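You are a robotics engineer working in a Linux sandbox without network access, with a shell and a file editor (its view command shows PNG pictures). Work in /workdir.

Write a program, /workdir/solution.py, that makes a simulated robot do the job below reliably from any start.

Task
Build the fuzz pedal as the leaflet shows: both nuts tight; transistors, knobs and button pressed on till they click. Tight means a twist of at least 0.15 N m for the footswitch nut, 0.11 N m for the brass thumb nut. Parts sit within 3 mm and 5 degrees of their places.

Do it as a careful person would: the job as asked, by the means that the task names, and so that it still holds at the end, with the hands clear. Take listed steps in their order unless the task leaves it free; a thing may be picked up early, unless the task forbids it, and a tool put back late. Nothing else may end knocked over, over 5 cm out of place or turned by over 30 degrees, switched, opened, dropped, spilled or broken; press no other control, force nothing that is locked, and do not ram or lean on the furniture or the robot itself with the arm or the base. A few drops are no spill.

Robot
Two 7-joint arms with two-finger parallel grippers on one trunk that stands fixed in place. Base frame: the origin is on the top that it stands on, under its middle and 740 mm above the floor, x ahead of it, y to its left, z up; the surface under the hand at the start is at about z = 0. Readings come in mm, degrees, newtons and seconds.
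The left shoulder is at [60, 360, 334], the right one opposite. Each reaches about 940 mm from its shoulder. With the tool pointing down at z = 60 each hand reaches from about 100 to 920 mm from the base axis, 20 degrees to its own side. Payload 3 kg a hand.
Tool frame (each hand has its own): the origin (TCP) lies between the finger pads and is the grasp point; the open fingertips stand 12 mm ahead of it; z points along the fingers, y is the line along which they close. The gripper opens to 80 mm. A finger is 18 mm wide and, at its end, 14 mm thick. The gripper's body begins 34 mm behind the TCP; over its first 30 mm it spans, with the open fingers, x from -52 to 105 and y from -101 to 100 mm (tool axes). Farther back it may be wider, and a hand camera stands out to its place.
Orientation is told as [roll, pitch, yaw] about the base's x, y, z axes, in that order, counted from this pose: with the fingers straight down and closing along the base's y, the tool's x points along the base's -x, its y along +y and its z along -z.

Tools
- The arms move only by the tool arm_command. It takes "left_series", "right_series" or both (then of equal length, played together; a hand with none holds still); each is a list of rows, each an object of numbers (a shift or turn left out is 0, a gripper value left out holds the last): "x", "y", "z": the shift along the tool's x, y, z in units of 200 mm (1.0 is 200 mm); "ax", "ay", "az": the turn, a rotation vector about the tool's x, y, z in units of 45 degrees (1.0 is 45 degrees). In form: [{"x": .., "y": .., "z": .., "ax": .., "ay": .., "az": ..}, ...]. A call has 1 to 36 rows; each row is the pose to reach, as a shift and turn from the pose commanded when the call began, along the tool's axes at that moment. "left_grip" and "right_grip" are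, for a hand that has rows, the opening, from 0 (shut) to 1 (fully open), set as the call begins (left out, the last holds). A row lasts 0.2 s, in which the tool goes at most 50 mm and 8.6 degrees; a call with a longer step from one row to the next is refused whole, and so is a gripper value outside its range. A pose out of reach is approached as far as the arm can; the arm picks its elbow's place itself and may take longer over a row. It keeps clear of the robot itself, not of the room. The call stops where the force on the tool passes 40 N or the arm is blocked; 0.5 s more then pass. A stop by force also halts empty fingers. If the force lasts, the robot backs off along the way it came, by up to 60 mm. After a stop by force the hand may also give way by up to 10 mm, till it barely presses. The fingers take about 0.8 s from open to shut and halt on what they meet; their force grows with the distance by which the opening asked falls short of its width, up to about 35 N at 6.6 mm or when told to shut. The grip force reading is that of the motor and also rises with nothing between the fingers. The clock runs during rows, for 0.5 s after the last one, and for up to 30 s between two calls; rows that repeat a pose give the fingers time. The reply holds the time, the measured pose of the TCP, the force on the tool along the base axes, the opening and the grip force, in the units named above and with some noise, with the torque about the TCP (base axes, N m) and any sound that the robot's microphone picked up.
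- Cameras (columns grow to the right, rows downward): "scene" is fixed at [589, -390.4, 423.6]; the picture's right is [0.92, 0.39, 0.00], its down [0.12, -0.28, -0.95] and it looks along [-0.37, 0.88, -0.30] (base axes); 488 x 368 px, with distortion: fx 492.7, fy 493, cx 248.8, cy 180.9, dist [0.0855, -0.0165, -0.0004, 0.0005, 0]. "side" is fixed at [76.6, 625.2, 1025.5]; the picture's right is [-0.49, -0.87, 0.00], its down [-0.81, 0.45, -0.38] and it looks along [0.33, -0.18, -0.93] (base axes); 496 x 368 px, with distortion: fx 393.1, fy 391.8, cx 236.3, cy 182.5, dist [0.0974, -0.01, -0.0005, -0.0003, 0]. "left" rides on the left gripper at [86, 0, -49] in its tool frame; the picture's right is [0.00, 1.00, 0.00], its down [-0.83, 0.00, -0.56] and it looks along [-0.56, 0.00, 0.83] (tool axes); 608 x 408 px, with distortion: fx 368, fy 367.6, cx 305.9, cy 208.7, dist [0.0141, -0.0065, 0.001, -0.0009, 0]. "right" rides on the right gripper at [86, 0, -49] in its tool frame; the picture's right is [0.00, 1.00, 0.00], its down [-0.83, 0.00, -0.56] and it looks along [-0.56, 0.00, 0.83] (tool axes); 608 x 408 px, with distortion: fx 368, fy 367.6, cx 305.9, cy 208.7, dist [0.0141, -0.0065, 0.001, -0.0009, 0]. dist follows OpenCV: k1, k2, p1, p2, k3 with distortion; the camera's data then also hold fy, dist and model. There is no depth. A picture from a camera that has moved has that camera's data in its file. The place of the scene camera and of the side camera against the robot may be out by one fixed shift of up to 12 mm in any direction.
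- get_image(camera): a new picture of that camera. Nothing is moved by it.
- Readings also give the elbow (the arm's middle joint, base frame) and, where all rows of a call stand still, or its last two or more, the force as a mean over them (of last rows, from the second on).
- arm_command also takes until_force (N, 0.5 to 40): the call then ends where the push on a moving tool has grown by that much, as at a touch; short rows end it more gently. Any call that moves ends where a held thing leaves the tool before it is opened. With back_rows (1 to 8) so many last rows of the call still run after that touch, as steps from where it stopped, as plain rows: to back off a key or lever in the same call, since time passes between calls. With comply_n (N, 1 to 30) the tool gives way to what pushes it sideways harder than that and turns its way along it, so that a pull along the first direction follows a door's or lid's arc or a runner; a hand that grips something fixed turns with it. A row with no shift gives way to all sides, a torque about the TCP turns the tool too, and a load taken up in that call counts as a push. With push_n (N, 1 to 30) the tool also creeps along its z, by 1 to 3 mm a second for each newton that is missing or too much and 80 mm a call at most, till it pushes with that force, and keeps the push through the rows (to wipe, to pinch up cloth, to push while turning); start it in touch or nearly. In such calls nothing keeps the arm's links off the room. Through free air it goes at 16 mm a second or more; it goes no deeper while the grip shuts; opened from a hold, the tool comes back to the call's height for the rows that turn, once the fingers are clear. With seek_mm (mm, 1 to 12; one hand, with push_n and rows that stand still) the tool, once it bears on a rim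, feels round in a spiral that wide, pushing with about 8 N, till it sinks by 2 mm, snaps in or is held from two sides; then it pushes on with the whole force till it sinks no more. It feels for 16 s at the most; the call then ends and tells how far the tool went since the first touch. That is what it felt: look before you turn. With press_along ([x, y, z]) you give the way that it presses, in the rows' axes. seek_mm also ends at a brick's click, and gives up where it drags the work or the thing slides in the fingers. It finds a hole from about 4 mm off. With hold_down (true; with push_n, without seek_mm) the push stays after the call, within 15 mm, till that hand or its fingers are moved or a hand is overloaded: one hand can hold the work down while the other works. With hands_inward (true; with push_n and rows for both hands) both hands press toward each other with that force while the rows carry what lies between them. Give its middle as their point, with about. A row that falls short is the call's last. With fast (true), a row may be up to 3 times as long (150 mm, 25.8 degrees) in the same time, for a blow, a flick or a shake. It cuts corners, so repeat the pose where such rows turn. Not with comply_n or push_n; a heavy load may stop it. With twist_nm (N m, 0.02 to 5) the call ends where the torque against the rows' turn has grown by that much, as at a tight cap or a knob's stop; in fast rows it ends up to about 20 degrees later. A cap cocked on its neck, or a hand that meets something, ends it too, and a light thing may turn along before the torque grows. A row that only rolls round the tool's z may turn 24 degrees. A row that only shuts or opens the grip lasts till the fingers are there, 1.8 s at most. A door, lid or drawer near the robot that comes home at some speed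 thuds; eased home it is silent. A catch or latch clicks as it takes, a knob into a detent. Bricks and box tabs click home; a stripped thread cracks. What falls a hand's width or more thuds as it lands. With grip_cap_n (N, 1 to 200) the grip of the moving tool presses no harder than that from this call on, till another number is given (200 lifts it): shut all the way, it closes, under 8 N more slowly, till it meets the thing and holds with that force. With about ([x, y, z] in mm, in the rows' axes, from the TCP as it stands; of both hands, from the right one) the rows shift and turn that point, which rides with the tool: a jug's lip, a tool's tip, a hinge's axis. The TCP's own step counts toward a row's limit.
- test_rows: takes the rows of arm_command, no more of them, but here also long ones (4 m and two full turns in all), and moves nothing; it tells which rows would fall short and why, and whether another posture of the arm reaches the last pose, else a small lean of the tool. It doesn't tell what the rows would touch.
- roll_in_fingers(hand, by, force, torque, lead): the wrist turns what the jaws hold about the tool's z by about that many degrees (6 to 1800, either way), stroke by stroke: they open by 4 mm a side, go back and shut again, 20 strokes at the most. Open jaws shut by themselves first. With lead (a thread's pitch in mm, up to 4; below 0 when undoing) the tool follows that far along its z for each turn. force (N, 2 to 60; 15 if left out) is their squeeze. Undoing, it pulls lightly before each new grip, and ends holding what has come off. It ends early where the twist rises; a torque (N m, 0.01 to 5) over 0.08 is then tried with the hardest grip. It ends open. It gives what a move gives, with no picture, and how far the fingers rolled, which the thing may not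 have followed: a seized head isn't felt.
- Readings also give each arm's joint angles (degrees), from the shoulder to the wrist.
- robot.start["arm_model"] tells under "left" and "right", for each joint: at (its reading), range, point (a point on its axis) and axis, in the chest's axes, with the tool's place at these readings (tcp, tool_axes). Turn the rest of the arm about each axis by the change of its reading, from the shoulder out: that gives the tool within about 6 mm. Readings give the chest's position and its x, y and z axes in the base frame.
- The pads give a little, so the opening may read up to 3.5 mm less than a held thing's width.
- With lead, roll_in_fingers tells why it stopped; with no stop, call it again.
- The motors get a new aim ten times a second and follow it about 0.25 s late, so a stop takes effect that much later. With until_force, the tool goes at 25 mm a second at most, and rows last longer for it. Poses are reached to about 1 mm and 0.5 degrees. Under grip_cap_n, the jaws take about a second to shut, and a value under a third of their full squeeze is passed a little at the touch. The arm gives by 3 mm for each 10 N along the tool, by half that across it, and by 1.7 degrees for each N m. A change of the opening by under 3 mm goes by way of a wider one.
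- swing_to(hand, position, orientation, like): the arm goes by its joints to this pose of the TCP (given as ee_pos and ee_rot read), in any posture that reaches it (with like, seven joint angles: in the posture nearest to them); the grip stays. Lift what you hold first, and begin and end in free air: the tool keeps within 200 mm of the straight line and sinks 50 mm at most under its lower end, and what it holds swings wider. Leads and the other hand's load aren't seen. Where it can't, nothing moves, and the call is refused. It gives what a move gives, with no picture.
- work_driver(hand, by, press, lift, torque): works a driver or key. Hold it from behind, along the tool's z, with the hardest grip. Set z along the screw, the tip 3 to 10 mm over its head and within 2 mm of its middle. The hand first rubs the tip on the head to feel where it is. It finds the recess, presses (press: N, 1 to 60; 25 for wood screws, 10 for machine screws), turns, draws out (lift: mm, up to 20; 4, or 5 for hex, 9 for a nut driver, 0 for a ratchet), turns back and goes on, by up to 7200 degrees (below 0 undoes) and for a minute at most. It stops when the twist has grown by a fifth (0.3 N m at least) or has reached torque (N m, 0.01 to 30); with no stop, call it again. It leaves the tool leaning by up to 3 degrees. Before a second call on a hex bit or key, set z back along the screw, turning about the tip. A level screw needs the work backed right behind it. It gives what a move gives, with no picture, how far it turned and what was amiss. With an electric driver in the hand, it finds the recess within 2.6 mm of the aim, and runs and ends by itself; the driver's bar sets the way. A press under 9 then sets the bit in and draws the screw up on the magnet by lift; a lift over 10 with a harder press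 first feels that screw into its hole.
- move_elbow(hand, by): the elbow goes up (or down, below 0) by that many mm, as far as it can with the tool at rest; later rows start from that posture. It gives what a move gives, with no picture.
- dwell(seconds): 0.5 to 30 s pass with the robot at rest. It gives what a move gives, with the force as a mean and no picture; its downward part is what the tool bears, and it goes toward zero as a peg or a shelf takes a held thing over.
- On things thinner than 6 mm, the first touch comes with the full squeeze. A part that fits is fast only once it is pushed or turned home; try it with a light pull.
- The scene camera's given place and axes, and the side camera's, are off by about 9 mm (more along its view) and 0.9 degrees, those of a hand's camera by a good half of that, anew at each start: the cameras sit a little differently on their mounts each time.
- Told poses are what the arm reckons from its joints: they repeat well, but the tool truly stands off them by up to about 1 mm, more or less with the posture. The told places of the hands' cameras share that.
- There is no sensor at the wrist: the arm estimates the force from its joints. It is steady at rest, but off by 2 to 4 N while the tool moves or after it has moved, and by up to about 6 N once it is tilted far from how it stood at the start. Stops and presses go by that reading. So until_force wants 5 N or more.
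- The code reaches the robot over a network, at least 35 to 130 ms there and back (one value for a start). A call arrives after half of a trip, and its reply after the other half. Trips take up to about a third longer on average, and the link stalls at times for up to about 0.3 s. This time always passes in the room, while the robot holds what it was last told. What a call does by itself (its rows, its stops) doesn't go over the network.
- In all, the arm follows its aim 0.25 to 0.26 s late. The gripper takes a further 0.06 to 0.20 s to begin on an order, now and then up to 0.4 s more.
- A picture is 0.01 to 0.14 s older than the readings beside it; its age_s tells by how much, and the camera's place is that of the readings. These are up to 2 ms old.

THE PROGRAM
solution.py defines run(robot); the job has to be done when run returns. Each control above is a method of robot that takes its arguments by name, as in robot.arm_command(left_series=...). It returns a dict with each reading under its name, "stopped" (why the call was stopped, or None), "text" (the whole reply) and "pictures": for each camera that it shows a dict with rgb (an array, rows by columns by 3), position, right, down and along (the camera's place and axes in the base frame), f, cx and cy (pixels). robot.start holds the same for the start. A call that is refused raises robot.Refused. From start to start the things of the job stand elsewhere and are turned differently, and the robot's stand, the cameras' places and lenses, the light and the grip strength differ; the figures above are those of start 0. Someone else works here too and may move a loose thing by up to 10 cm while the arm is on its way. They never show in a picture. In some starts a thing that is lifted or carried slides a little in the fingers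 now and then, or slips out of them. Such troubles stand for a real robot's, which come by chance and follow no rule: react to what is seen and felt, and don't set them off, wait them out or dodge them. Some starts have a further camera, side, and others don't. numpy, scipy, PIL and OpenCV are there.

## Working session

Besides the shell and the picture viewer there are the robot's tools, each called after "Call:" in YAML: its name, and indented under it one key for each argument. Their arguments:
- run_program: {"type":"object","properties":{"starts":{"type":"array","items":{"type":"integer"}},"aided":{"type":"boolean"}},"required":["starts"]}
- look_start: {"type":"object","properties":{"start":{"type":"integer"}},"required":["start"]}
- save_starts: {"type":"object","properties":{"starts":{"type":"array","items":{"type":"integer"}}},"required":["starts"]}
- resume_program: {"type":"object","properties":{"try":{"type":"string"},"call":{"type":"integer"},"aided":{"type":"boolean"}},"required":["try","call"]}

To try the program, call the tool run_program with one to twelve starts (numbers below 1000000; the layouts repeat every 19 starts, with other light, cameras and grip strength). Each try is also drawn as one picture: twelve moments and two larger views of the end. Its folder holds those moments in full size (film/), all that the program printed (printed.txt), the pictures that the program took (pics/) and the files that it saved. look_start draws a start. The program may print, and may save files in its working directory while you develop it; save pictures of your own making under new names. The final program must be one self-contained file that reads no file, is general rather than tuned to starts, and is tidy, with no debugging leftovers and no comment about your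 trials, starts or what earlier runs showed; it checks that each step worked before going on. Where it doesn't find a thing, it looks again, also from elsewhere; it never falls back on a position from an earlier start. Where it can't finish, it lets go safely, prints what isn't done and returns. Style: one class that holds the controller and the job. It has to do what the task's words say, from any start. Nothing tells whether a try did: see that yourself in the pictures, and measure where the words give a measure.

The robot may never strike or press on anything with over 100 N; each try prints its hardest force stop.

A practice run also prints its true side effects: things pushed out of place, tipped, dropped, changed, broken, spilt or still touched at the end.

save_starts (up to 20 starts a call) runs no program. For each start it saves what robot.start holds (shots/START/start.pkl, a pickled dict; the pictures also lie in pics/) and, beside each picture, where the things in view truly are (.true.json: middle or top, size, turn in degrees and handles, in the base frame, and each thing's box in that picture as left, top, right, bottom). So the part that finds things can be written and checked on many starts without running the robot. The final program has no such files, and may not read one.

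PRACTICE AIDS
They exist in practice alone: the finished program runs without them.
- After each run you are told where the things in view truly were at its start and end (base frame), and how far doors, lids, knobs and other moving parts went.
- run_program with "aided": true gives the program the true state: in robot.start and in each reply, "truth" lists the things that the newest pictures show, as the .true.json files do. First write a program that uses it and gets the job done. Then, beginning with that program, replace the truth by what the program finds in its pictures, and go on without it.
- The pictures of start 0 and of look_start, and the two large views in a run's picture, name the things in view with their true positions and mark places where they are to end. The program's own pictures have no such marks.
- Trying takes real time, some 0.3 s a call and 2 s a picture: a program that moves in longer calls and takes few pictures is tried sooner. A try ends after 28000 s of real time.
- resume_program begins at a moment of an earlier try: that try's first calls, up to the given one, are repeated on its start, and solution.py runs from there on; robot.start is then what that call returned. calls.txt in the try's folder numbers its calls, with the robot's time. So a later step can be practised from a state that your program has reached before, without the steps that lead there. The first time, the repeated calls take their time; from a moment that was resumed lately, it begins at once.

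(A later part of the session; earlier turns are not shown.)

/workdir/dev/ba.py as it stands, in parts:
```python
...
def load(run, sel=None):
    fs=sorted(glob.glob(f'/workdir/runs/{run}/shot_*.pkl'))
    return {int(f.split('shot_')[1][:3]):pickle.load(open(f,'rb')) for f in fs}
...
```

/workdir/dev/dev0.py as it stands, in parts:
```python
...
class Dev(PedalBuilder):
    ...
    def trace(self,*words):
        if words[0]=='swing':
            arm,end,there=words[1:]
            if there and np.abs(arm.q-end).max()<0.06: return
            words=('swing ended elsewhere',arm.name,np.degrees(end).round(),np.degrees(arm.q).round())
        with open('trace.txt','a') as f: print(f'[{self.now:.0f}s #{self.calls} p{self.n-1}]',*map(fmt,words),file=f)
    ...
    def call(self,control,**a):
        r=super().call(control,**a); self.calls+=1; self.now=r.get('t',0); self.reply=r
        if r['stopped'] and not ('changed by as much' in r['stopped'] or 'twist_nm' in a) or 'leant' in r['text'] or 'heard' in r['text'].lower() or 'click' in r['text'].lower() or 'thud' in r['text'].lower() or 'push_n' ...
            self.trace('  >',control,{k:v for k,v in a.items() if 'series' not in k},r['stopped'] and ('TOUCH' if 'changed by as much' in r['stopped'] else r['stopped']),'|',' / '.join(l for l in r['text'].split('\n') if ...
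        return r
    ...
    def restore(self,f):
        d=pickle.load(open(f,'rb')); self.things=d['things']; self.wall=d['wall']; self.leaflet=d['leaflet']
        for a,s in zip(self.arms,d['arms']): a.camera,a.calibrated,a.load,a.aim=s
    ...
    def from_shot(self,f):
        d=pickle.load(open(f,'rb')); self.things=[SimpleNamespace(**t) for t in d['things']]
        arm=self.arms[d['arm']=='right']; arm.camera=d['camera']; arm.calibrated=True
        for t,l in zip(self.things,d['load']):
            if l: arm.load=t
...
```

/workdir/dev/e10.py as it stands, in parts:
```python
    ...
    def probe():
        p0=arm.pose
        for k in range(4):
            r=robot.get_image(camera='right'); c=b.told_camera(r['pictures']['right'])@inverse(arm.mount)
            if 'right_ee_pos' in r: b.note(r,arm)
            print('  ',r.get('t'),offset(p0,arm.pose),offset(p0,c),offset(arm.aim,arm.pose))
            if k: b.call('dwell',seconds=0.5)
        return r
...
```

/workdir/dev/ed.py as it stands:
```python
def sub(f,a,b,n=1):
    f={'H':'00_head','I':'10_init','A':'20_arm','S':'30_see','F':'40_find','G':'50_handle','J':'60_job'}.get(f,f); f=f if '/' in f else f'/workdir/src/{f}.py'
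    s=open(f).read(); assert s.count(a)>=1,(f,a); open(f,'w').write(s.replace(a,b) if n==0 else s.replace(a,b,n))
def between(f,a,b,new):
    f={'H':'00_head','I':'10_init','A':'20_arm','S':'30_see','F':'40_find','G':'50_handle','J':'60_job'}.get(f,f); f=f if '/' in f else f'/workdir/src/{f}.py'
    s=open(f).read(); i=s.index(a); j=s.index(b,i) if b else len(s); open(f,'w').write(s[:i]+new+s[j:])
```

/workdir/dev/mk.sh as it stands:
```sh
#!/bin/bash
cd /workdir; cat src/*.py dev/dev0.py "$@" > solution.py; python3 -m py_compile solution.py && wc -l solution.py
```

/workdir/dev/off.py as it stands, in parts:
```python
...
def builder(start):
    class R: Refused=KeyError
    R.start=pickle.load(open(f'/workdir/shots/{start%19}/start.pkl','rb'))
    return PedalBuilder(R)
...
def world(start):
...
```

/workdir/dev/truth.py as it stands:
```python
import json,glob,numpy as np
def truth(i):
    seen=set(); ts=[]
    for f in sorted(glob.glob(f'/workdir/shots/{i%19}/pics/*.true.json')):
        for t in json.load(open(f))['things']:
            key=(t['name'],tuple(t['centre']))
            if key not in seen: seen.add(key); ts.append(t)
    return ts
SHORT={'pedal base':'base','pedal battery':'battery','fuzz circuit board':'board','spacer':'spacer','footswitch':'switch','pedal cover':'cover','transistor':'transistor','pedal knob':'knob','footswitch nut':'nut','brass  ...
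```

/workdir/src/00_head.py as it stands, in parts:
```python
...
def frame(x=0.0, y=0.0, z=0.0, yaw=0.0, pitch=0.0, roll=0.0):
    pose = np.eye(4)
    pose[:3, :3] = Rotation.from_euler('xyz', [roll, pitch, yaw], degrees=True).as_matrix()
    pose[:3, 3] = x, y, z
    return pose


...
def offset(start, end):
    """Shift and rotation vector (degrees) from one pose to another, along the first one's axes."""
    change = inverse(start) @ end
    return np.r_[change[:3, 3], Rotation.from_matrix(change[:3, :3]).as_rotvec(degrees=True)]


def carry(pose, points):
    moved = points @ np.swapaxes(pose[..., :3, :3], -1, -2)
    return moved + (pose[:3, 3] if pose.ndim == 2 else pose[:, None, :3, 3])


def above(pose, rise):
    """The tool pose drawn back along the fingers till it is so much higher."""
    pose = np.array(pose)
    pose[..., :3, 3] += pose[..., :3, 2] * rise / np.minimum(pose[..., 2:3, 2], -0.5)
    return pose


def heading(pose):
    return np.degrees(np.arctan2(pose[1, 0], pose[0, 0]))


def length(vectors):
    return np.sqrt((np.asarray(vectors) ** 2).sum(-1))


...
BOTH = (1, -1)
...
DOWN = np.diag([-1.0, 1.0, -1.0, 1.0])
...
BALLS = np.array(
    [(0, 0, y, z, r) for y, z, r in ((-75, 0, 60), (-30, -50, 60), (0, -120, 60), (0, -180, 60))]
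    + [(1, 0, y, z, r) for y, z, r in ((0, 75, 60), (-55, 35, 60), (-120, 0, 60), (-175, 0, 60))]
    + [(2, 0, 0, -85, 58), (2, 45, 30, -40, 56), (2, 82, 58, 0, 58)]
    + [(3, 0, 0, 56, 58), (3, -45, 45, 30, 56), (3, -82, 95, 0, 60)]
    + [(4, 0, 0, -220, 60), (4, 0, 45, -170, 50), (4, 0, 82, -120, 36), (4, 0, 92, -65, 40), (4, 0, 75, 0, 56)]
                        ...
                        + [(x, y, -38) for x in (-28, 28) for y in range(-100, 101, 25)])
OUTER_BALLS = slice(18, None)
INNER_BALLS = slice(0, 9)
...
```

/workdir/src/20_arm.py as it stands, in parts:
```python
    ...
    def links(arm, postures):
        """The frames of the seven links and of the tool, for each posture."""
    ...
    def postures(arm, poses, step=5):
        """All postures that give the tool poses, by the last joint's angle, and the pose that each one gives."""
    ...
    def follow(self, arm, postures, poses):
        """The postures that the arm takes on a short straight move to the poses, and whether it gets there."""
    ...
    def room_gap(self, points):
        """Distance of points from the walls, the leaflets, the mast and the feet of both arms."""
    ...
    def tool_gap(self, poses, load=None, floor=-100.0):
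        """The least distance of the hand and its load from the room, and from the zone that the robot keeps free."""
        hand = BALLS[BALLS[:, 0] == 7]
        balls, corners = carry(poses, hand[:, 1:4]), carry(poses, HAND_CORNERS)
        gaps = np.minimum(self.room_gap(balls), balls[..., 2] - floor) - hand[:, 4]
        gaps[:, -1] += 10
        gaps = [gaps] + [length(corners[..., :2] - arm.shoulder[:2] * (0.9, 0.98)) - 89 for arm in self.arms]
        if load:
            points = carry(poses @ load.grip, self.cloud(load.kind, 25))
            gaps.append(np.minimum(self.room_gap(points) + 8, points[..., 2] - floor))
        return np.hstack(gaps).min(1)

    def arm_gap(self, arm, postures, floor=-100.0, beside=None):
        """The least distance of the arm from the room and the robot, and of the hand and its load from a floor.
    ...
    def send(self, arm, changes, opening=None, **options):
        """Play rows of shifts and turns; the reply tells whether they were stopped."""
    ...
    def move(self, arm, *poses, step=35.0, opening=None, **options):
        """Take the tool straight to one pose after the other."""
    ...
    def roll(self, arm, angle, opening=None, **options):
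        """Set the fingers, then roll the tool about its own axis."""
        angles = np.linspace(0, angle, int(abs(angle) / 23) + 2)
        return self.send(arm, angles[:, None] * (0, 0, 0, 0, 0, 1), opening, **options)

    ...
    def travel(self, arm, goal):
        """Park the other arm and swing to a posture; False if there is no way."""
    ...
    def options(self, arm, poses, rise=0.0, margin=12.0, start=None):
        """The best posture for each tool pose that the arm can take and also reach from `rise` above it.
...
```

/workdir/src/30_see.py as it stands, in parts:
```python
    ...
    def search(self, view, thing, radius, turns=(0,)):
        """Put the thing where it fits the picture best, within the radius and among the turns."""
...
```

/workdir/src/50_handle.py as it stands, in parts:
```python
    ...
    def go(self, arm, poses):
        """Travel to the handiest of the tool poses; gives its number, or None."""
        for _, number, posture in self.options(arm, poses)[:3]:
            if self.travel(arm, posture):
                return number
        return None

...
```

View /workdir/pics/s.png

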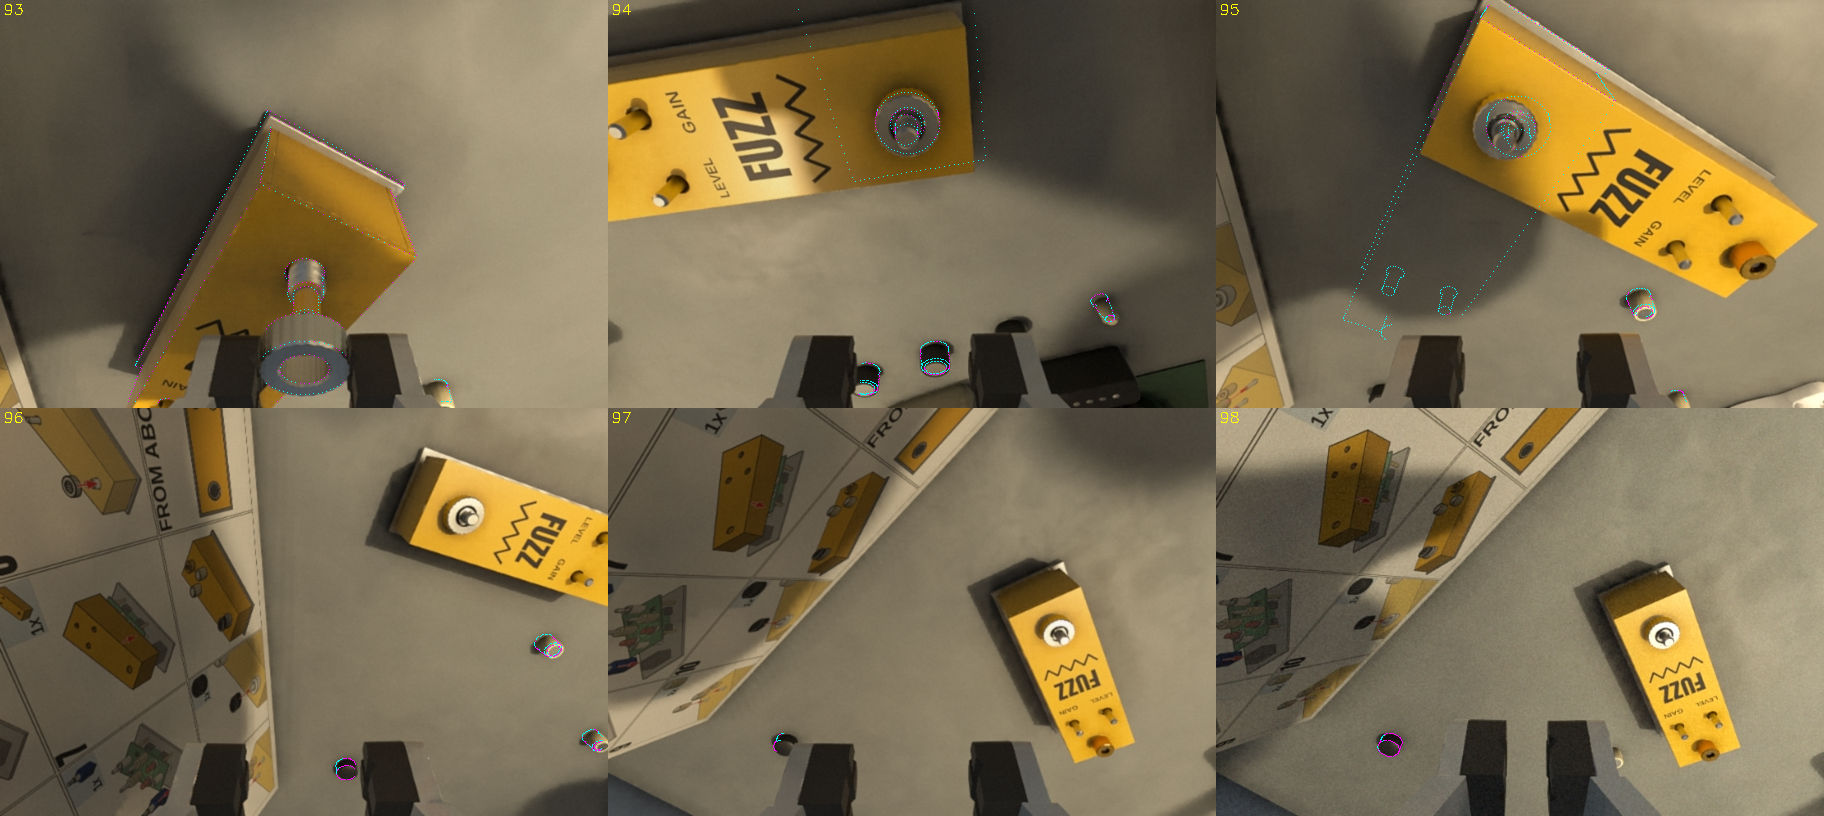

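```bash
cd /workdir; cat > dev/e16.py <<'E'

def run(robot):
    st=pickle.load(open('/workdir/runs/033_start26/start.pkl','rb')); now=robot.start
    class R:
        Refused=robot.Refused; start={**st,**{k:v for k,v in now.items() if k.startswith(('left_','right_'))}}
        def __getattr__(s,n): return getattr(robot,n)
    b=Dev(R()); arm=b.arms[1]
    def tr():
        T={t['name']:t for t in robot.get_image(camera='right')['truth']}
        return [T[n]['yaw'] if n in T else None for n in ('pedal cover','footswitch nut')]
    def step(a,dz=0,opening=None):
        return b.send(arm,[(0,0,dz,0,0,a)]*3,opening)
    def show(*w): print(*w,'tw',arm.twist,'Fz',arm.force[2].round(1),'z',arm.pose[2,3],'gap',arm.gap,tr())
    z0=arm.aim[2,3]
    show('start'); 
    for i in range(2): step(10); show('open')
    b.roll(arm,-20); b.move(arm,opening=0); show('closed')
    b.roll(arm,120); show('120'); y0=tr()[0]
    for i in range(12):
        step(12); show(132+12*i)
        if abs(tr()[0]-y0)>3: break
    for press in (0,6,12):
        b.roll(arm,-40,30); b.move(arm,frame(z=z0+1-arm.aim[2,3])@arm.aim); step(6); b.move(arm,opening=0); show('== press',press)
        step(0,press*0.3); show('pressed')
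        for i in range(5): step(3); show(3*i+3)
E
bash dev/mk.sh dev/e16.py
```

```text
1647 solution.py
```

Call:
resume_program:
  try: "033_start26"
  call: 364
  aided: true

```text
start 26: the program ran to its end; ended at 606 s after 98 calls; force stops 0; side effects: fz ring is still touched; picture: runs/034_start26/film.png
truly, at the start (base frame, mm): pedal base middle [396.0, 163.0, 29.0], turned -75.0 degrees; pedal battery middle [237.0, 137.0, 9.0], turned -152.0 degrees; fuzz circuit board middle [250.0, 36.0, 18.0], turned -88.0 degrees; spacer middle [337.0, -62.0, 9.0], turned -91.0 degrees; spacer middle [150.0, -6.0, 9.0], turned 130.0 degrees; footswitch middle [455.0, 50.0, 25.0], turned 74.0 degrees; pedal cover middle [347.0, 288.0, 22.0], turned 84.0 degrees; transistor middle [229.0, 264.0, 8.0], turned -97.0 degrees; pedal knob middle [258.0, 198.0, 8.0], turned 38.0 degrees; transistor middle [330.0, 28.0, 8.0], turned -139.0 degrees; pedal knob middle [175.0, 314.0, 8.0], turned -80.0 degrees; footswitch nut middle [89.0, 228.0, 5.0], turned 80.0 degrees; brass thumb nut middle [372.0, 363.0, 6.0], turned -13.0 degrees; footswitch button middle [436.0, 357.0, 6.0], turned 138.0 degrees; pedal leaflet middle [613.0, 176.0, 133.0], turned -89.0 degrees; switch tip middle [436.0, -135.0, 9.0], turned -90.0 degrees
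truly, at the end (base frame, mm): pedal base middle [317.0, 67.0, 29.0], turned 93.0 degrees; pedal battery middle [287.0, 65.0, 15.0], turned 92.0 degrees; fuzz circuit board middle [290.0, 65.0, 44.0], turned 93.0 degrees; spacer middle [331.0, 68.0, 37.0], turned 32.0 degrees; spacer middle [248.0, 62.0, 37.0], turned 148.0 degrees; footswitch middle [379.0, 70.0, 43.0], turned 179.0 degrees; pedal cover middle [317.0, 67.0, 28.0], turned 93.0 degrees; transistor middle [306.0, 79.0, 36.0], turned 33.0 degrees; pedal knob middle [258.0, 198.0, 8.0], turned 38.0 degrees; transistor middle [308.0, 52.0, 36.0], turned -30.0 degrees; pedal knob middle [175.0, 314.0, 8.0], turned -80.0 degrees; footswitch nut middle [379.0, 70.0, 53.0], turned -166.0 degrees; brass thumb nut middle [247.0, 63.0, 54.0], turned 19.0 degrees; footswitch button middle [436.0, 357.0, 6.0], turned 138.0 degrees; control knob middle [366.0, -135.0, 8.0], turned -90.0 degrees; switch tip middle [436.0, -135.0, 9.0], turned -90.0 degrees
start tw 0.25 Fz 1.1 z 63.5 gap 30.4 [106.0, 98.0]
open tw -0.02 Fz 0.2 z 63.3 gap 30.4 [106.0, 98.0]
open tw 0.08 Fz 0.9 z 63.9 gap 30.4 [106.0, 98.0]
closed tw 0.03 Fz -0.6 z 63.7 gap 22.8 [106.0, 100.0]
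120 tw -0.02 Fz -0.2 z 63.4 gap 22.8 [106.0, -19.0]
132 tw -0.05 Fz -0.7 z 63.4 gap 22.8 [106.0, -31.0]
144 tw 0.12 Fz 0.8 z 63.4 gap 22.8 [106.0, -43.0]
156 tw 0.07 Fz 1.3 z 63.4 gap 22.8 [106.0, -55.0]
168 tw -0.04 Fz 0.7 z 63.4 gap 22.8 [106.0, -67.0]
180 tw -0.01 Fz 0.1 z 63.3 gap 22.8 [106.0, -79.0]
192 tw -0.02 Fz -0.2 z 63.3 gap 22.8 [106.0, -91.0]
204 tw 0.06 Fz 0.1 z 63.3 gap 22.8 [106.0, -103.0]
216 tw 0.01 Fz -0.5 z 63.3 gap 22.8 [106.0, -115.0]
228 tw -0.08 Fz -0.8 z 63.3 gap 22.4 [106.0, -122.0]
240 tw 0.08 Fz 1.0 z 63.3 gap 22.4 [106.0, -132.0]
252 tw 0.31 Fz 0.0 z 63.3 gap 22.4 [106.0, -142.0]
264 tw 0.24 Fz 0.6 z 63.2 gap 22.4 [97.0, -153.0]
== press 0 tw -0.22 Fz 0.6 z 64.9 gap 22.0 [97.0, -153.0]
pressed tw -0.17 Fz 0.5 z 64.9 gap 22.0 [97.0, -153.0]
3 tw 0.28 Fz -0.2 z 64.9 gap 22.0 [97.0, -153.0]
6 tw 0.26 Fz 0.2 z 64.9 gap 22.0 [97.0, -154.0]
9 tw 0.28 Fz -1.5 z 64.9 gap 22.0 [97.0, -157.0]
12 tw 0.16 Fz -1.5 z 65.0 gap 22.4 [96.0, -159.0]
15 tw 0.17 Fz 0.6 z 64.8 gap 22.4 [93.0, -162.0]
== press 6 tw -0.09 Fz 0.3 z 64.5 gap 22.0 [93.0, -162.0]
pressed tw -0.05 Fz 6.0 z 64.5 gap 22.0 [93.0, -162.0]
3 tw 0.31 Fz 3.9 z 64.5 gap 22.0 [93.0, -162.0]
6 tw 0.55 Fz 3.6 z 64.4 gap 22.4 [93.0, -163.0]
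9 tw 0.54 Fz 2.6 z 64.4 gap 22.4 [93.0, -165.0]
12 tw 0.45 Fz 4.0 z 64.3 gap 22.4 [93.0, -165.0]
15 tw 0.15 Fz 3.3 z 64.3 gap 22.8 [93.0, -166.0]
== press 12 tw 0.2 Fz 0.3 z 64.7 gap 22.4 [93.0, -166.0]
pressed tw 0.0 Fz 6.4 z 64.7 gap 22.4 [93.0, -166.0]
3 tw 0.25 Fz 7.4 z 64.6 gap 22.4 [93.0, -166.0]
6 tw 0.19 Fz 7.5 z 64.5 gap 22.8 [93.0, -166.0]
9 tw 0.15 Fz 6.8 z 64.4 gap 22.8 [93.0, -166.0]
12 tw 0.28 Fz 7.0 z 64.2 gap 22.8 [93.0, -166.0]
15 tw 0.21 Fz 6.4 z 64.1 gap 22.4 [93.0, -166.0]
```

```bash
cd /workdir; cat >> dev/dev0.py <<'E'
def resumed(robot,run,shot=None,state=None):
    d=f'/workdir/runs/{run}/'; st=pickle.load(open(d+'start.pkl','rb')); now=robot.start
    class R:
        Refused=robot.Refused; start={**st,**{k:v for k,v in now.items() if k.startswith(('left_','right_'))}}
        def __getattr__(s,n): return getattr(robot,n)
    pics=st['pictures']; b0=type('R0',(),{'start':st,'Refused':robot.Refused}); cams=[a.camera for a in Dev(b0).arms]
    b=Dev(R())
    for a,c in zip(b.arms,cams): a.camera=c
    if state: b.restore(d+f'state_{state}.pkl')
    if shot is not None: b.from_shot(d+f'shot_{shot:03d}.pkl')
    for a in b.arms: a.aim=a.pose
    return b
def brief(r): return ' / '.join(l for l in r['text'].split('\n') if not l.startswith(('left_','right_','chest','t:','left joints','right joints')))
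def rows_to(arm,pose,n=1): return {arm.name+'_series':[dict(zip(('x','y','z','ax','ay','az'),(offset(arm.aim,pose)*(i+1)/n/np.repeat([200,45],3)).tolist())) for i in range(n)]}
E
cat > dev/e17.py <<'E'

def run(robot):
    b=resumed(robot,'033_start31',132,463); arm=b.arms[1]
    t=[t for t in b.things if t.kind=='button'][0]; grip=frame(-7,0,17.48)@DOWN@frame(pitch=-34)
    goal=frame(*t.pose[:3,3],heading(t.pose))@grip
    print(np.degrees(arm.q).round(),arm.pose[:3,3],goal[:3,3],offset(arm.pose,goal),heading(t.pose),b.tool_gap(goal[None]))
    print(brief(robot.test_rows(**rows_to(arm,goal,4)))[:700])
    r=b.move(arm,goal,until_force=10); print(brief(r)[:700],offset(goal,arm.pose),arm.force,np.degrees(arm.q).round())
    for c in ('side','scene','right'):
        try: cv2.imwrite(c+'.png',robot.get_image(camera=c)['pictures'][c]['rgb'][...,::-1])
        except robot.Refused: pass
E
bash dev/mk.sh dev/e17.py
```

```text
1647 solution.py
```

Call:
resume_program:
  try: "033_start31"
  call: 467

```text
start 31: the program ran to its end; ended at 713 s after 5 calls; force stops 0; side effects: none; picture: runs/035_start31/film.png
truly, at the start (base frame, mm): pedal base middle [321.0, 201.0, 29.0], turned -84.0 degrees; pedal battery middle [326.0, 108.0, 9.0], turned 152.0 degrees; fuzz circuit board middle [179.0, -20.0, 18.0], turned -105.0 degrees; spacer middle [294.0, 14.0, 9.0], turned -12.0 degrees; spacer middle [401.0, 100.0, 9.0], turned -101.0 degrees; footswitch middle [138.0, 162.0, 25.0], turned -149.0 degrees; pedal cover middle [378.0, 338.0, 22.0], turned -101.0 degrees; transistor middle [454.0, 96.0, 8.0], turned 84.0 degrees; pedal knob middle [226.0, 61.0, 8.0], turned -114.0 degrees; transistor middle [303.0, -33.0, 8.0], turned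 -130.0 degrees; pedal knob middle [454.0, 151.0, 8.0], turned -112.0 degrees; footswitch nut middle [370.0, 487.0, 5.0], turned 170.0 degrees; brass thumb nut middle [300.0, 414.0, 6.0], turned -75.0 degrees; footswitch button middle [168.0, 347.0, 6.0], turned -76.0 degrees; pedal leaflet middle [608.0, 166.0, 133.0], turned -93.0 degrees; switch tip middle [436.0, -135.0, 9.0], turned -90.0 degrees
truly, at the end (base frame, mm): pedal base middle [321.0, 202.0, 29.0], turned -84.0 degrees; pedal battery middle [350.0, 205.0, 15.0], turned -84.0 degrees; spacer middle [307.0, 200.0, 37.0], turned -64.0 degrees; footswitch middle [260.0, 195.0, 43.0], turned -177.0 degrees; pedal cover middle [321.0, 202.0, 28.0], turned -84.0 degrees; transistor middle [332.0, 190.0, 36.0], turned 31.0 degrees; pedal knob middle [357.0, 221.0, 60.0], turned -168.0 degrees; pedal knob middle [360.0, 192.0, 59.0], turned -44.0 degrees; footswitch nut middle [442.0, 298.0, 5.0], turned 127.0 degrees; brass thumb nut middle [391.0, 209.0, 54.0], turned -44.0 degrees; footswitch button middle [168.0, 347.0, 6.0], turned -76.0 degrees
[ 56.  65.  26. -70.   9. 119. -71.] [181.6 347.4  30.5] [173.25 347.56  17.73] [ 0.25 -0.11 15.25 -0.18  0.1   0.33] -179.9990371229961 [12.99]
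right hand would fall short: row 2, 3, 4 (row 2: the arm would meet the robot's body; short by 4.0 mm and 0.0 degrees; no clear posture reaches the last pose from here; it does with the tool turned by [9.0, 11.0, -6.0] degrees about the base axes)
right hand out of reach, approached as far as the arm can: row 1 (row 1: the arm would meet the robot's body; short by 12.0 mm and 0.0 degrees) [ -0.12  -0.14 -12.42   0.18  -0.1   -0.33] [ 2.1 -0.6 -1.4] [ 56.  65.  26. -70.   9. 120. -71.]
```

```bash
cd /workdir; cat > dev/e18.py <<'E'

import re
def run(robot):
    b=Dev(robot); b.wall=848; b.leaflet=frame(530,560); arm=b.arms[1]; out=[]
    for a in b.arms: b.move(a,frame(z=max(0,400-a.pose[2,3]))@a.aim)
    for opening in (30,):
      for yaw in range(0,360,30):
        for lean in (-34,-18,0,20,40):
          for az in (-60,-25,5,35):
            d=np.array([np.cos(np.radians(az)),np.sin(np.radians(az)),0]); c=np.array([60,360,20.])
            R=frame(yaw=yaw)@DOWN@frame(pitch=lean); far=frame(*(c+235*d))@R; near=frame(*(c+90*d))@R
            mid=frame(*(c+170*d))@R
            q,_=b.postures(arm,[mid],10)
            if not len(q): continue
            o=b.options(arm,[far],0,-5)
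            if not o: continue
            want=o[0][2]
            if abs(want[6]-arm.q[6])>0.9 or arm.pose[2,3]>200:
                o=b.options(arm,[frame(300,250,150,yaw)@DOWN],start=want)
                if o and b.travel(arm,o[0][2]): b.move(arm,opening=opening)
            rows=[offset(arm.aim,frame(z=60)@far)]+[offset(arm.aim,frame(*(c+r*d))@R) for r in np.linspace(235,90,30)]
            try: txt=brief(robot.test_rows(right_series=[dict(zip(('x','y','z','ax','ay','az'),(r/np.repeat([200,45],3)).tolist())) for r in rows]))
            except robot.Refused as e: txt=str(e)
            m=re.search(r'\(row (\d+): ([^;]*); short by ([\d.]+) mm',txt)
            out.append((yaw,lean,az,m and (int(m[1]),m[2],float(m[3])),txt,arm.q))
    pickle.dump(out,open('probe.pkl','wb')); print(len(out))
E
bash dev/mk.sh dev/e18.py
```

```text
1662 solution.py
```

Call:
run_program:
  starts: [76]

```text
start 76: the program ran to its end; ended at 75 s after 195 calls; force stops 0; side effects: none; picture: runs/036_start76/film.png
truly, at the start (base frame, mm): pedal base middle [224.0, 680.0, 29.0], turned -179.0 degrees; pedal battery middle [407.0, 278.0, 9.0], turned 88.0 degrees; fuzz circuit board middle [267.0, 399.0, 18.0], turned 128.0 degrees; spacer middle [439.0, 616.0, 9.0], turned 2.0 degrees; spacer middle [382.0, 512.0, 9.0], turned 148.0 degrees; footswitch middle [213.0, 314.0, 25.0], turned 126.0 degrees; pedal cover middle [398.0, 704.0, 22.0], turned -91.0 degrees; transistor middle [410.0, 457.0, 8.0], turned 12.0 degrees; pedal knob middle [211.0, 530.0, 8.0], turned 126.0 degrees; transistor middle [296.0, 226.0, 8.0], turned 54.0 degrees; pedal knob middle [261.0, 510.0, 8.0], turned -89.0 degrees; footswitch nut middle [408.0, 572.0,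 5.0], turned 139.0 degrees; brass thumb nut middle [358.0, 555.0, 6.0], turned 83.0 degrees; footswitch button middle [171.0, 532.0, 6.0], turned -84.0 degrees; guitar leaflet middle [620.0, -150.0, 133.0], turned -90.0 degrees; black pickup middle [396.0, 95.0, 16.0], turned -94.0 degrees
truly, at the end (base frame, mm): pedal base middle [224.0, 680.0, 29.0], turned -179.0 degrees; pedal battery middle [407.0, 278.0, 9.0], turned 88.0 degrees; fuzz circuit board middle [267.0, 399.0, 18.0], turned 128.0 degrees; spacer middle [439.0, 616.0, 9.0], turned 2.0 degrees; spacer middle [382.0, 512.0, 9.0], turned 148.0 degrees; footswitch middle [213.0, 314.0, 25.0], turned 126.0 degrees; pedal cover middle [398.0, 704.0, 22.0], turned -91.0 degrees; transistor middle [410.0, 457.0, 8.0], turned 12.0 degrees; pedal knob middle [211.0, 530.0, 8.0], turned 126.0 degrees; transistor middle [296.0, 226.0, 8.0], turned 54.0 degrees; pedal knob middle [261.0, 510.0, 8.0], turned -89.0 degrees; footswitch nut middle [408.0, 572.0, 5.0], turned 139.0 degrees; brass thumb nut middle [358.0, 555.0, 6.0], turned 83.0 degrees; footswitch button middle [171.0, 532.0, 6.0], turned -84.0 degrees; control knob middle [301.0, 165.0, 8.0], turned -90.0 degrees; control knob middle [236.0, 165.0, 8.0], turned -90.0 degrees
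147
```

```bash
cd /workdir; cat > dev/t20.py <<'E'
exec(open('/workdir/dev/off.py').read())
import collections
out=pickle.load(open('runs/036_start76/probe.pkl','rb')); b=builder(0); b.wall=848; b.leaflet=frame(530,560)
print(collections.Counter(o[3] and o[3][1] for o in out))
rs=np.linspace(235,90,30); D=[]
for yaw,lean,az,m,txt,q in out:
    if not m or 'body' not in m[1] or m[0]<3: continue
    r=rs[m[0]-2]+m[2]; d=np.array([np.cos(np.radians(az)),np.sin(np.radians(az)),0]); P=frame(*(np.array([60,360,20.])+r*d))@frame(yaw=yaw)@DOWN@frame(pitch=lean)
    D.append((yaw,lean,az,r,P))
pickle.dump(D,open('/workdir/dev/keep.pkl','wb'))
for lean in (-34,-18,0,20,40):
    print(lean,' '.join(f'{(y-a+180)%360-180}/{a}:{r:.0f}({b.tool_gap(P[None])[0]:.0f})' for y,l,a,r,P in sorted(D,key=lambda d:(d[0]-d[2]+180)%360) if l==lean))
E
python3 dev/t20.py
```

```text
Counter({"the arm would meet the robot's body": 132, 'the arm would meet the other arm': 14, 'joint 2, 7 at its end (1 is at the shoulder)': 1})
-34 -180/-60:122(13) -155/-25:126(17) -150/-60:128(12) -125/-25:153(8) -120/-60:167(6) -95/-25:199(14) -90/-60:204(12) -65/-25:216(20) -60/-60:220(19) -30/-60:228(42) 25/5:226(31) 55/-25:224(34) 55/5:221(32) 85/-25:206(19) 85/5:204(22) 115/-25:175(3) 115/5:174(6) 120/-60:164(-6) 145/-25:128(11) 145/5:125(13) 150/-60:128(10) 175/-25:123(18)
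-18 -180/-60:141(14) -155/-25:143(16) -150/-60:144(11) -125/-25:166(6) -120/-60:179(5) -95/-25:203(16) -90/-60:205(13) -65/-25:210(17) -60/-60:211(13) -35/-25:204(37) -30/-60:204(26) -5/5:230(18) -5/-25:230(15) 25/-25:214(19) 25/5:213(23) 55/-25:204(19) 55/5:200(19) 60/-60:211(16) 85/-25:209(21) 85/5:206(23) 90/-60:206(17) 115/-25:186(5) 115/5:184(7) 120/-60:178(-3) 145/-25:142(10) 145/5:139(12) 150/-60:144(11) 175/-25:141(18) 175/5:138(19)
0 -180/-60:157(13) -155/-25:158(15) -150/-60:158(10) -125/-25:186(11) -120/-60:194(8) -95/-25:205(17) -95/5:203(19) -90/-60:206(16) -65/-25:199(10) -60/-60:194(3) -35/-25:182(28) -35/5:178(24) -30/-60:195(26) -5/5:211(18) -5/-25:214(18) 0/-60:214(10) 25/-25:203(22) 25/5:201(25) 30/-60:194(16) 55/-25:182(8) 60/-60:193(7) 85/-25:207(19) 85/5:204(20) 90/-60:209(19) 115/-25:197(8) 120/-60:192(1) 145/-25:154(6) 145/5:150(8) 150/-60:158(11) 175/-25:157(17) 175/5:155(19)
20 -155/-25:196(25) -155/5:193(26) -125/-25:214(28) -125/5:211(28) -120/-60:213(18) -95/-25:206(19) -95/5:203(20) -90/-60:205(15) -65/-25:186(6) -65/5:185(9) -60/-60:177(-3) -35/-25:168(30) -35/5:163(28) -30/-60:175(26) -5/-25:184(21) 0/-60:184(14) 25/-25:179(24) 30/-60:174(19) 55/-25:164(6) 60/-60:177(4) 85/-25:202(15) 90/-60:206(14) 115/-25:214(20) 120/-60:212(14) 145/-25:188(24) 150/-60:189(19) 175/-25:196(25) 175/5:205(38)
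40 -125/-25:227(33) -125/5:226(32) -95/-25:205(19) -95/5:203(21) -90/-60:203(11) -65/-25:171(3) -35/-25:144(29) -35/5:140(28) -5/-25:146(20) 0/-60:146(14) 25/-25:147(24) 30/-60:146(19) 55/-25:147(9) 60/-60:162(7) 90/-60:203(12) 120/-60:229(27)
```

```bash
cd /workdir; cat > dev/t21.py <<'E'
exec(open('/workdir/dev/off.py').read())
from scipy.optimize import least_squares
D=pickle.load(open('/workdir/dev/keep.pkl','rb')); P=np.array([d[4] for d in D])
def gaps(p,P,K):
    S=p[4:].reshape(K,4); C=np.vstack([S[:,:3],S[:,:3]*(1,-1,1)]); r=np.r_[S[:,3],S[:,3]]
    W=carry(P,C); ax=p[:2]+ (W[...,2:]-60)*np.array([p[2],0])
    return length(W[...,:2]-ax)-r+p[3]*(W[...,2]-60)
best=[]
rng=np.random.default_rng(0)
for K in (4,5,6,7):
  bb=None
  for it in range(40):
    S0=np.array([(-10,70,-60,130),(93,0,-70,115),(0,15,0,115),(-25,0,-70,130),(0,0,-160,140),(0,40,-100,130),(50,0,-100,120)])[:K]+rng.normal(0,10,(K,4))
    p0=np.r_[55,355,0,0,S0.ravel()]
    f=lambda p:np.r_[gaps(p,P,K).min(1),0.02*(p-p0),30*p[2:4]]
    s=least_squares(f,p0,loss='soft_l1',f_scale=1.5)
    if bb is None or s.cost<bb.cost: bb=s
  g=gaps(bb.x,P,K); print(K,round(bb.cost),g.min(1).std().round(1),g.min(1).min().round(1),g.min(1).max().round(1),bb.x[:4]); print(np.c_[bb.x[4:].reshape(K,4).round(),np.bincount(g.argmin(1)%K,minlength=K)])
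  T=frame(181.6,347.4,30.5,180)@DOWN@frame(pitch=-34); print('case',gaps(bb.x,T[None],K).min())
  print([(d[:3],round(x)) for d,x in zip(D,g.min(1)) if abs(x)>5])
E
python3 dev/t21.py
```

```text
4 239 2.9 -13.0 8.7 [ 64.39 354.61  -0.03   0.2 ]
[[   0.   70.  -69.  138.   74.]
 [  99.    9.  -48.  110.   30.]
 [ -48.  -15.  -38.  102.   17.]
 [ -75.  -23. -117.   93.    5.]]
case 3.7266333985189757
[((30, -34, -25), 5), ((120, 0, -25), -11), ((150, 0, 5), -13), ((180, 20, 5), 7), ((210, 20, -25), 7), ((240, 20, 5), 7), ((240, 40, 5), 5), ((270, -34, -60), 9), ((270, -18, -60), -7)]
5 221 2.9 -13.3 9.9 [ 62.63 354.87   0.02   0.11]
[[   0.   70.  -67.  136.   73.]
 [ 110.  -12.  -57.  100.   24.]
 [  15.   12.   14.  111.    3.]
 [ -42.  -13.  -46.  111.   17.]
 [   8.    1. -122.  167.    9.]]
case 2.2801732361329208
[((30, -34, -25), 7), ((30, 0, -25), -6), ((60, -34, 5), 6), ((60, 40, -60), 7), ((120, 0, -25), -11), ((150, 0, 5), -13), ((180, 20, 5), 10), ((210, 20, -25), 8), ((210, 40, -25), 6), ((240, 20, 5), 8), ((240, 40, 5), 8)]
6 109 1.8 -5.3 10.3 [ 64.14 353.75   0.02  -0.01]
[[   0.   78.  -49.  122.   36.]
 [ 106.   -9.  -70.  101.   26.]
 [  15.    5.   -9.  101.    0.]
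 [ -47.   14.  -49.  103.   21.]
 [   9.   -2. -126.  154.   10.]
 [  -2.   82.  -96.  118.   33.]]
case 1.5557403309502063
[((150, 0, 5), -5), ((180, 20, 5), 10)]
7 96 1.6 -5.3 8.2 [ 64.43 353.45   0.03  -0.03]
[[   0.   78.  -49.  121.   52.]
 [ 104.   -8.  -73.  102.   26.]
 [  13.   12.   -6.  100.    0.]
 [ -46.  -14.  -50.  103.   21.]
 [ -52.  -26. -189.   71.    5.]
 [  -2.   88. -109.  107.   18.]
 [  24.  -39. -128.  120.    4.]]
case 1.4019495782345561
[((150, 0, 5), -5), ((180, 20, 5), 8)]
```

```bash
cd /workdir; python3 - <<'E'
exec(open('dev/ed.py').read())
sub('H',"OUTER_BALLS =","""# Points of the hand, and how far the robot keeps each from the axis of an arm's column.
KEEP_OFF = np.array([(x, y * side, z, r) for side in BOTH for x, y, z, r in (
    (0, 78, -49, 122), (-2, 82, -96, 118), (106, 9, -70, 101), (-47, 14, -49, 103), (9, 0, -126, 154), (0, 15, 0, 85))])
OUTER_BALLS =""")
between('A',"        balls, corners = carry(poses, hand","        if load:","""        balls, marks = carry(poses, hand[:, 1:4]), carry(poses, KEEP_OFF[:, :3])
        gaps = np.minimum(self.room_gap(balls), balls[..., 2] - floor) - hand[:, 4]
        gaps[:, -1] += 10
        gaps = [gaps] + [length(marks[..., :2] - arm.shoulder[:2] * (1.07, 0.983)) - KEEP_OFF[:, 3] + 8 for arm in self.arms]
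""")
E
cat > dev/t22.py <<'E'
exec(open('/workdir/dev/off.py').read())
import re
for f in sorted(glob.glob('runs/03[23]_start*/trace.txt')):
    s=int(f.split('start')[1].split('/')[0]); b=None
    for l in open(f):
        m=re.search(r'swing refused (.*) (left|right) (\[.*?\]) (\[.*?\])',l)
        if m:
            b=b or world(s); a=b.arms[m[2]=='right']; q=np.radians(np.linspace(eval(m[3]),eval(m[4]),9)); T=b.links(a,q)[:,7]
            ko=(length(carry(T,KEEP_OFF[:,:3])[...,:2]-(64,354))-KEEP_OFF[:,3]).min(1)
            balls=b.balls(a,q); r=BALLS[:,4]; d=(length(balls[:,OUTER_BALLS][:,:,None]-balls[:,None,INNER_BALLS])-r[OUTER_BALLS,None]-r[INNER_BALLS])
            print(s,m[2],m[1][:12],np.degrees(q[-1]).round(),T[-1,:3,3].round(),'keep',ko[[0,4,8]].round(),ko.min().round(),'self',d.min((1,2))[[0,4,8]].round(),'gap',b.arm_gap(a,q).min().round())
E
python3 dev/t22.py | awk '!s[substr($0,1,30)]++' | tr -s ' '
```

```text
57 left it found no [ -12. -70. 82. -165. 77. 107. -66.] [245. 612. 152.] keep [ 84. 94. 122.] 82.0 self [117. 69. 74.] gap -40.0
57 left it found no [ -4. -72. 81. -168. 77. 106. -36.] [214. 610. 152.] keep [ 84. 96. 111.] 79.0 self [117. 66. 56.] gap -61.0
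57 left it found no [ 7. -58. 75. -170. 69. 119. -1.] [185. 621. 152.] keep [ 84. 117. 93.] 83.0 self [117. 85. 50.] gap -57.0
57 left it found no [ 130. 53. -86. -166. 84. 126. 102.] [340. 459. 89.] keep [280. 231. 143.] 143.0 self [241. 152. 64.] gap -63.0
57 left it found no [ 140. 17. -101. -172. 55. 160. 3.] [327. 467. 89.] keep [280. 201. 86.] 86.0 self [241. 141. 39.] gap -43.0
24 left it found no [-160. -16. 119. -147. 30. 152. -154.] [374. 48. 116.] keep [265. 269. 235.] 235.0 self [261. 195. 182.] gap 58.0
31 right it found no [ 64. 70. 13. -37. -16. 88. -143.] [339. 323. 119.] keep [ 48. 113. 79.] 48.0 self [394. 399. 394.] gap 41.0
76 left it found no [ -63. 29. 113. -154. -39. 135. 37.] [286. 680. 194.] keep [144. 158. 212.] 141.0 self [ 92. 110. 114.] gap 61.0
76 left it found no [ -21. 11. 91. -159. -29. 156. 50.] [144. 727. 115.] keep [213. 216. 185.] 185.0 self [160. 132. 84.] gap 14.0
76 left it found no [ -20. 11. 91. -159. -29. 156. 50.] [144. 727. 115.] keep [212. 216. 185.] 185.0 self [162. 131. 84.] gap 14.0
76 left it found no [ -71. 20. 113. -151. -29. 140. -13.] [358. 652. 190.] keep [197. 200. 212.] 197.0 self [152. 145. 142.] gap 101.0
```

```bash
cd /workdir; cat > dev/e19.py <<'E'

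def run(robot):
    b=Dev(robot); b.wall=848; b.leaflet=frame(513,568,0,1); arm=b.arms[0]
    for a in b.arms: b.move(a,frame(z=max(0,400-a.pose[2,3]))@a.aim)
    def sw(q,like=True):
        T=b.links(arm,q)[0,7]; an=Rotation.from_matrix((T@DOWN)[:3,:3]).as_euler('xyz',degrees=True)
        try: b.call('swing_to',hand='left',position=T[:3,3].tolist(),orientation=an.tolist(),**({'like':((np.degrees(q)-arm.zero)*arm.sign).tolist()} if like else {})); arm.aim=T; return 'ok '+str(np.degrees(arm.q).round())
        except robot.Refused as e: return 'NO'
    for s,g in (([-15.3,-16.5,62.4,-151.3,23.4,141.1,-50.3],[-20.8,11.3,91.3,-159.3,-29.2,156.4,50.1]),
                ([-33.2,-0.2,77.7,-151.5,0.4,141.2,-34.2],[-71.4,19.5,112.6,-151.1,-28.5,140.0,-13.2]),
                ([-69.3,14.7,4.2,-142.8,-2.4,157.7,-137.8],[-159.5,-15.5,119.2,-147.3,30.0,152.0,-153.7])):
        s,g=np.radians(s),np.radians(g); print('start',b.travel(arm,s),np.degrees(arm.q).round(), 'elbow',b.reply['left_elbow'])
        print('  rows',brief(robot.test_rows(**rows_to(arm,b.links(arm,g)[0,7],4)))[:300])
        for f in (1,.85,.7,.5,.3):
            r=sw(s+f*(g-s)); print('  ',f,r)
            if r!='NO':
                if f<1: print('    then',sw(g))
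                break
E
bash dev/mk.sh dev/e19.py
```

```text
1657 solution.py
```

Call:
run_program:
  starts: [76]
  aided: true

```text
start 76: the program ran to its end; ended at 25 s after 13 calls; force stops 0; side effects: none; picture: runs/037_start76/film.png
truly, at the start (base frame, mm): pedal base middle [224.0, 680.0, 29.0], turned -179.0 degrees; pedal battery middle [407.0, 278.0, 9.0], turned 88.0 degrees; fuzz circuit board middle [267.0, 399.0, 18.0], turned 128.0 degrees; spacer middle [439.0, 616.0, 9.0], turned 2.0 degrees; spacer middle [382.0, 512.0, 9.0], turned 148.0 degrees; footswitch middle [213.0, 314.0, 25.0], turned 126.0 degrees; pedal cover middle [398.0, 704.0, 22.0], turned -91.0 degrees; transistor middle [410.0, 457.0, 8.0], turned 12.0 degrees; pedal knob middle [211.0, 530.0, 8.0], turned 126.0 degrees; transistor middle [296.0, 226.0, 8.0], turned 54.0 degrees; pedal knob middle [261.0, 510.0, 8.0], turned -89.0 degrees; footswitch nut middle [408.0, 572.0, 5.0], turned 139.0 degrees; brass thumb nut middle [358.0, 555.0, 6.0], turned 83.0 degrees; footswitch button middle [171.0, 532.0, 6.0], turned -84.0 degrees; guitar leaflet middle [620.0, -150.0, 133.0], turned -90.0 degrees; black pickup middle [396.0, 95.0, 16.0], turned -94.0 degrees
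truly, at the end (base frame, mm): pedal base middle [224.0, 680.0, 29.0], turned -179.0 degrees; pedal battery middle [407.0, 278.0, 9.0], turned 88.0 degrees; fuzz circuit board middle [267.0, 399.0, 18.0], turned 128.0 degrees; spacer middle [439.0, 616.0, 9.0], turned 2.0 degrees; spacer middle [382.0, 512.0, 9.0], turned 148.0 degrees; footswitch middle [213.0, 314.0, 25.0], turned 126.0 degrees; pedal cover middle [398.0, 704.0, 22.0], turned -91.0 degrees; transistor middle [410.0, 457.0, 8.0], turned 12.0 degrees; pedal knob middle [211.0, 530.0, 8.0], turned 126.0 degrees; transistor middle [296.0, 226.0, 8.0], turned 54.0 degrees; pedal knob middle [261.0, 510.0, 8.0], turned -89.0 degrees; footswitch nut middle [408.0, 572.0, 5.0], turned 139.0 degrees; brass thumb nut middle [358.0, 555.0, 6.0], turned 83.0 degrees; footswitch button middle [171.0, 532.0, 6.0], turned -84.0 degrees; black pickup middle [396.0, 95.0, 16.0], turned -94.0 degrees; cream pickup middle [266.0, 95.0, 16.0], turned -85.0 degrees
start True [ -16.  -16.   63. -151.   24.  141.  -50.] elbow [28.1, 445.0, 647.9]
  rows every row is in reach
   1 ok [ -21.   11.   92. -159.  -28.  156.   49.]
start True [ -30.   -1.   75. -152.    1.  141.  -35.] elbow [115.0, 420.0, 650.0]
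  rows every row is in reach
   1 ok [ -70.   21.  111. -151.  -30.  139.  -12.]
start True [ -69.   15.    4. -143.   -2.  158. -138.] elbow [123.0, 213.0, 619.0]
  rows every row is in reach
   1 ok [-158.  -17.  118. -147.   33.  151. -156.]
```

```bash
cd /workdir; cat > dev/t22.py <<'E'
exec(open('/workdir/dev/off.py').read())
import re
for f in sorted(glob.glob('runs/03[3]_start*/trace.txt')):
    s=int(f.split('start')[1].split('/')[0]); b=None; last=''
    for l in open(f):
        if '] pick' in l: last=l.split('pick')[1][:14]
        m=re.search(r'swing refused (.*) (left|right) (\[.*?\]) (\[.*?\])',l)
        if m:
            b=b or world(s); a=b.arms[m[2]=='right']; q=np.radians(np.linspace(eval(m[3]),eval(m[4]),9)); T=b.links(a,q)[:,7]
            up=T[0,2,:3]; tilt=np.degrees(np.arccos((T[:,2,:3]@up).clip(-1,1)))
            print(s,last,m[2],T[0,:3,3].round(),T[-1,:3,3].round(),'z',T[:,2,3].round(),'tilt',tilt.round(),'turn',np.degrees(np.unwrap(np.arctan2(T[:,1,0],T[:,0,0])))[[0,-1]].round())
E
python3 dev/t22.py | awk '!s[substr($0,1,30)]++' | tr -s ' '
```

```text
24 spacer left 3 left [262. -67. 89.] [374. 48. 116.] z [ 89. 121. 153. 179. 195. 197. 183. 155. 116.] tilt [ 0. 5. 9. 11. 12. 11. 9. 5. 0.] turn [-150. -138.]
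31 thumb nut rig right [306. 392. 117.] [339. 323. 119.] z [117. 113. 110. 108. 108. 108. 110. 114. 119.] tilt [ 0. 6. 10. 12. 13. 13. 10. 6. 0.] turn [-75. 81.]
76 battery left left [407. 278. 118.] [286. 680. 194.] z [118. 102. 95. 95. 103. 116. 136. 162. 194.] tilt [ 0. 5. 10. 12. 13. 13. 10. 6. 0.] turn [178. 181.]
76 board left 5. left [358. 652. 190.] [144. 727. 115.] z [190. 169. 151. 136. 124. 116. 112. 111. 115.] tilt [0. 3. 5. 7. 7. 6. 5. 3. 0.] turn [-147. -177.]
76 board left 6. left [358. 652. 190.] [144. 727. 115.] z [190. 169. 150. 135. 124. 115. 111. 111. 115.] tilt [0. 3. 5. 7. 7. 6. 5. 3. 0.] turn [-147. -177.]
76 board left 6. left [359. 653. 190.] [145. 727. 115.] z [190. 169. 150. 135. 124. 115. 111. 111. 115.] tilt [0. 3. 5. 7. 7. 6. 5. 3. 0.] turn [-147. -178.]
76 board left 7. left [359. 653. 190.] [144. 728. 115.] z [190. 169. 151. 136. 124. 116. 112. 111. 115.] tilt [0. 3. 6. 7. 7. 7. 5. 3. 1.] turn [-147. -177.]
76 board left 8. left [358. 653. 190.] [144. 727. 115.] z [190. 169. 151. 136. 124. 116. 112. 111. 115.] tilt [0. 3. 6. 7. 7. 7. 5. 3. 0.] turn [-147. -177.]
76 board left 8. left [337. 632. 133.] [358. 652. 190.] z [133. 131. 131. 134. 140. 149. 160. 174. 190.] tilt [ 0. 0. 1. 1. 2. 3. 5. 8. 10.] turn [-147. -147.]
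```

```bash
cd /workdir; cat > dev/e19.py <<'E'

def run(robot):
    b=Dev(robot); b.wall=848; b.leaflet=frame(513,568,0,1); arm=b.arms[0]
    for a in b.arms: b.move(a,frame(z=max(0,400-a.pose[2,3]))@a.aim)
    def sw(q,like=True):
        T=b.links(arm,q)[0,7] if np.ndim(q)==1 else q; an=Rotation.from_matrix((T@DOWN)[:3,:3]).as_euler('xyz',degrees=True); t=b.now
        try: b.call('swing_to',hand='left',position=T[:3,3].tolist(),orientation=an.tolist(),**({'like':((np.degrees(q if np.ndim(q)==1 else arm.q)-arm.zero)*arm.sign).tolist()} if like else {})); arm.aim=T; return f'ok {b.now-t:.1f}s '+str(np.degrees(arm.q).round())
        except robot.Refused as e: return 'NO'
    g=frame(407,278,16,178)@DOWN; b.go(arm,[above(g,72),above(g@frame(yaw=180),72)]); b.move(arm,opening=38); b.move(arm,frame(z=-72)@arm.aim); b.move(arm,opening=0); b.move(arm,frame(z=150)@arm.aim); print(arm.gap)
    P=arm.aim
    for t in (5,10,20,40): print('tilt',t,sw(P@frame(pitch=t)),sw(P)); b.move(arm,P)
    def goto(q):
        for i in range(12):
            d=q-arm.q
            if np.abs(d).max()<.12: break
            n=arm.q+d*min(1,.5/np.abs(d).max()); T=b.links(arm,n)[0,7]; T=frame(*T[:2,3],max(T[2,3],b.links(arm,q)[0,7,2,3]),heading(T@DOWN))@DOWN; sw(b.follow(arm,n,T)[0][0])
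    for s,g in (([-73.3,-9.5,65.8,-163.5,23.2,158.2,-72.1],[-62.9,28.8,113.4,-154.3,-39.1,135.0,36.9]),([-15.3,-16.5,62.4,-151.3,23.4,141.1,-50.3],[-20.8,11.3,91.3,-159.3,-29.2,156.4,50.1])):
        s,g=np.radians(s),np.radians(g); goto(s); print('start',np.degrees(arm.q).round(),arm.pose[:3,3],b.links(arm,s)[0,7,:3,3],b.links(arm,g)[0,7,:3,3])
        for f in (1,.85,.7,.5,.3):
            r=sw(s+f*(g-s)); print('  ',f,r)
            if r!='NO':
                if f<1: print('    then',sw(g))
                break
E
bash dev/mk.sh dev/e19.py
```

```text
1662 solution.py
```

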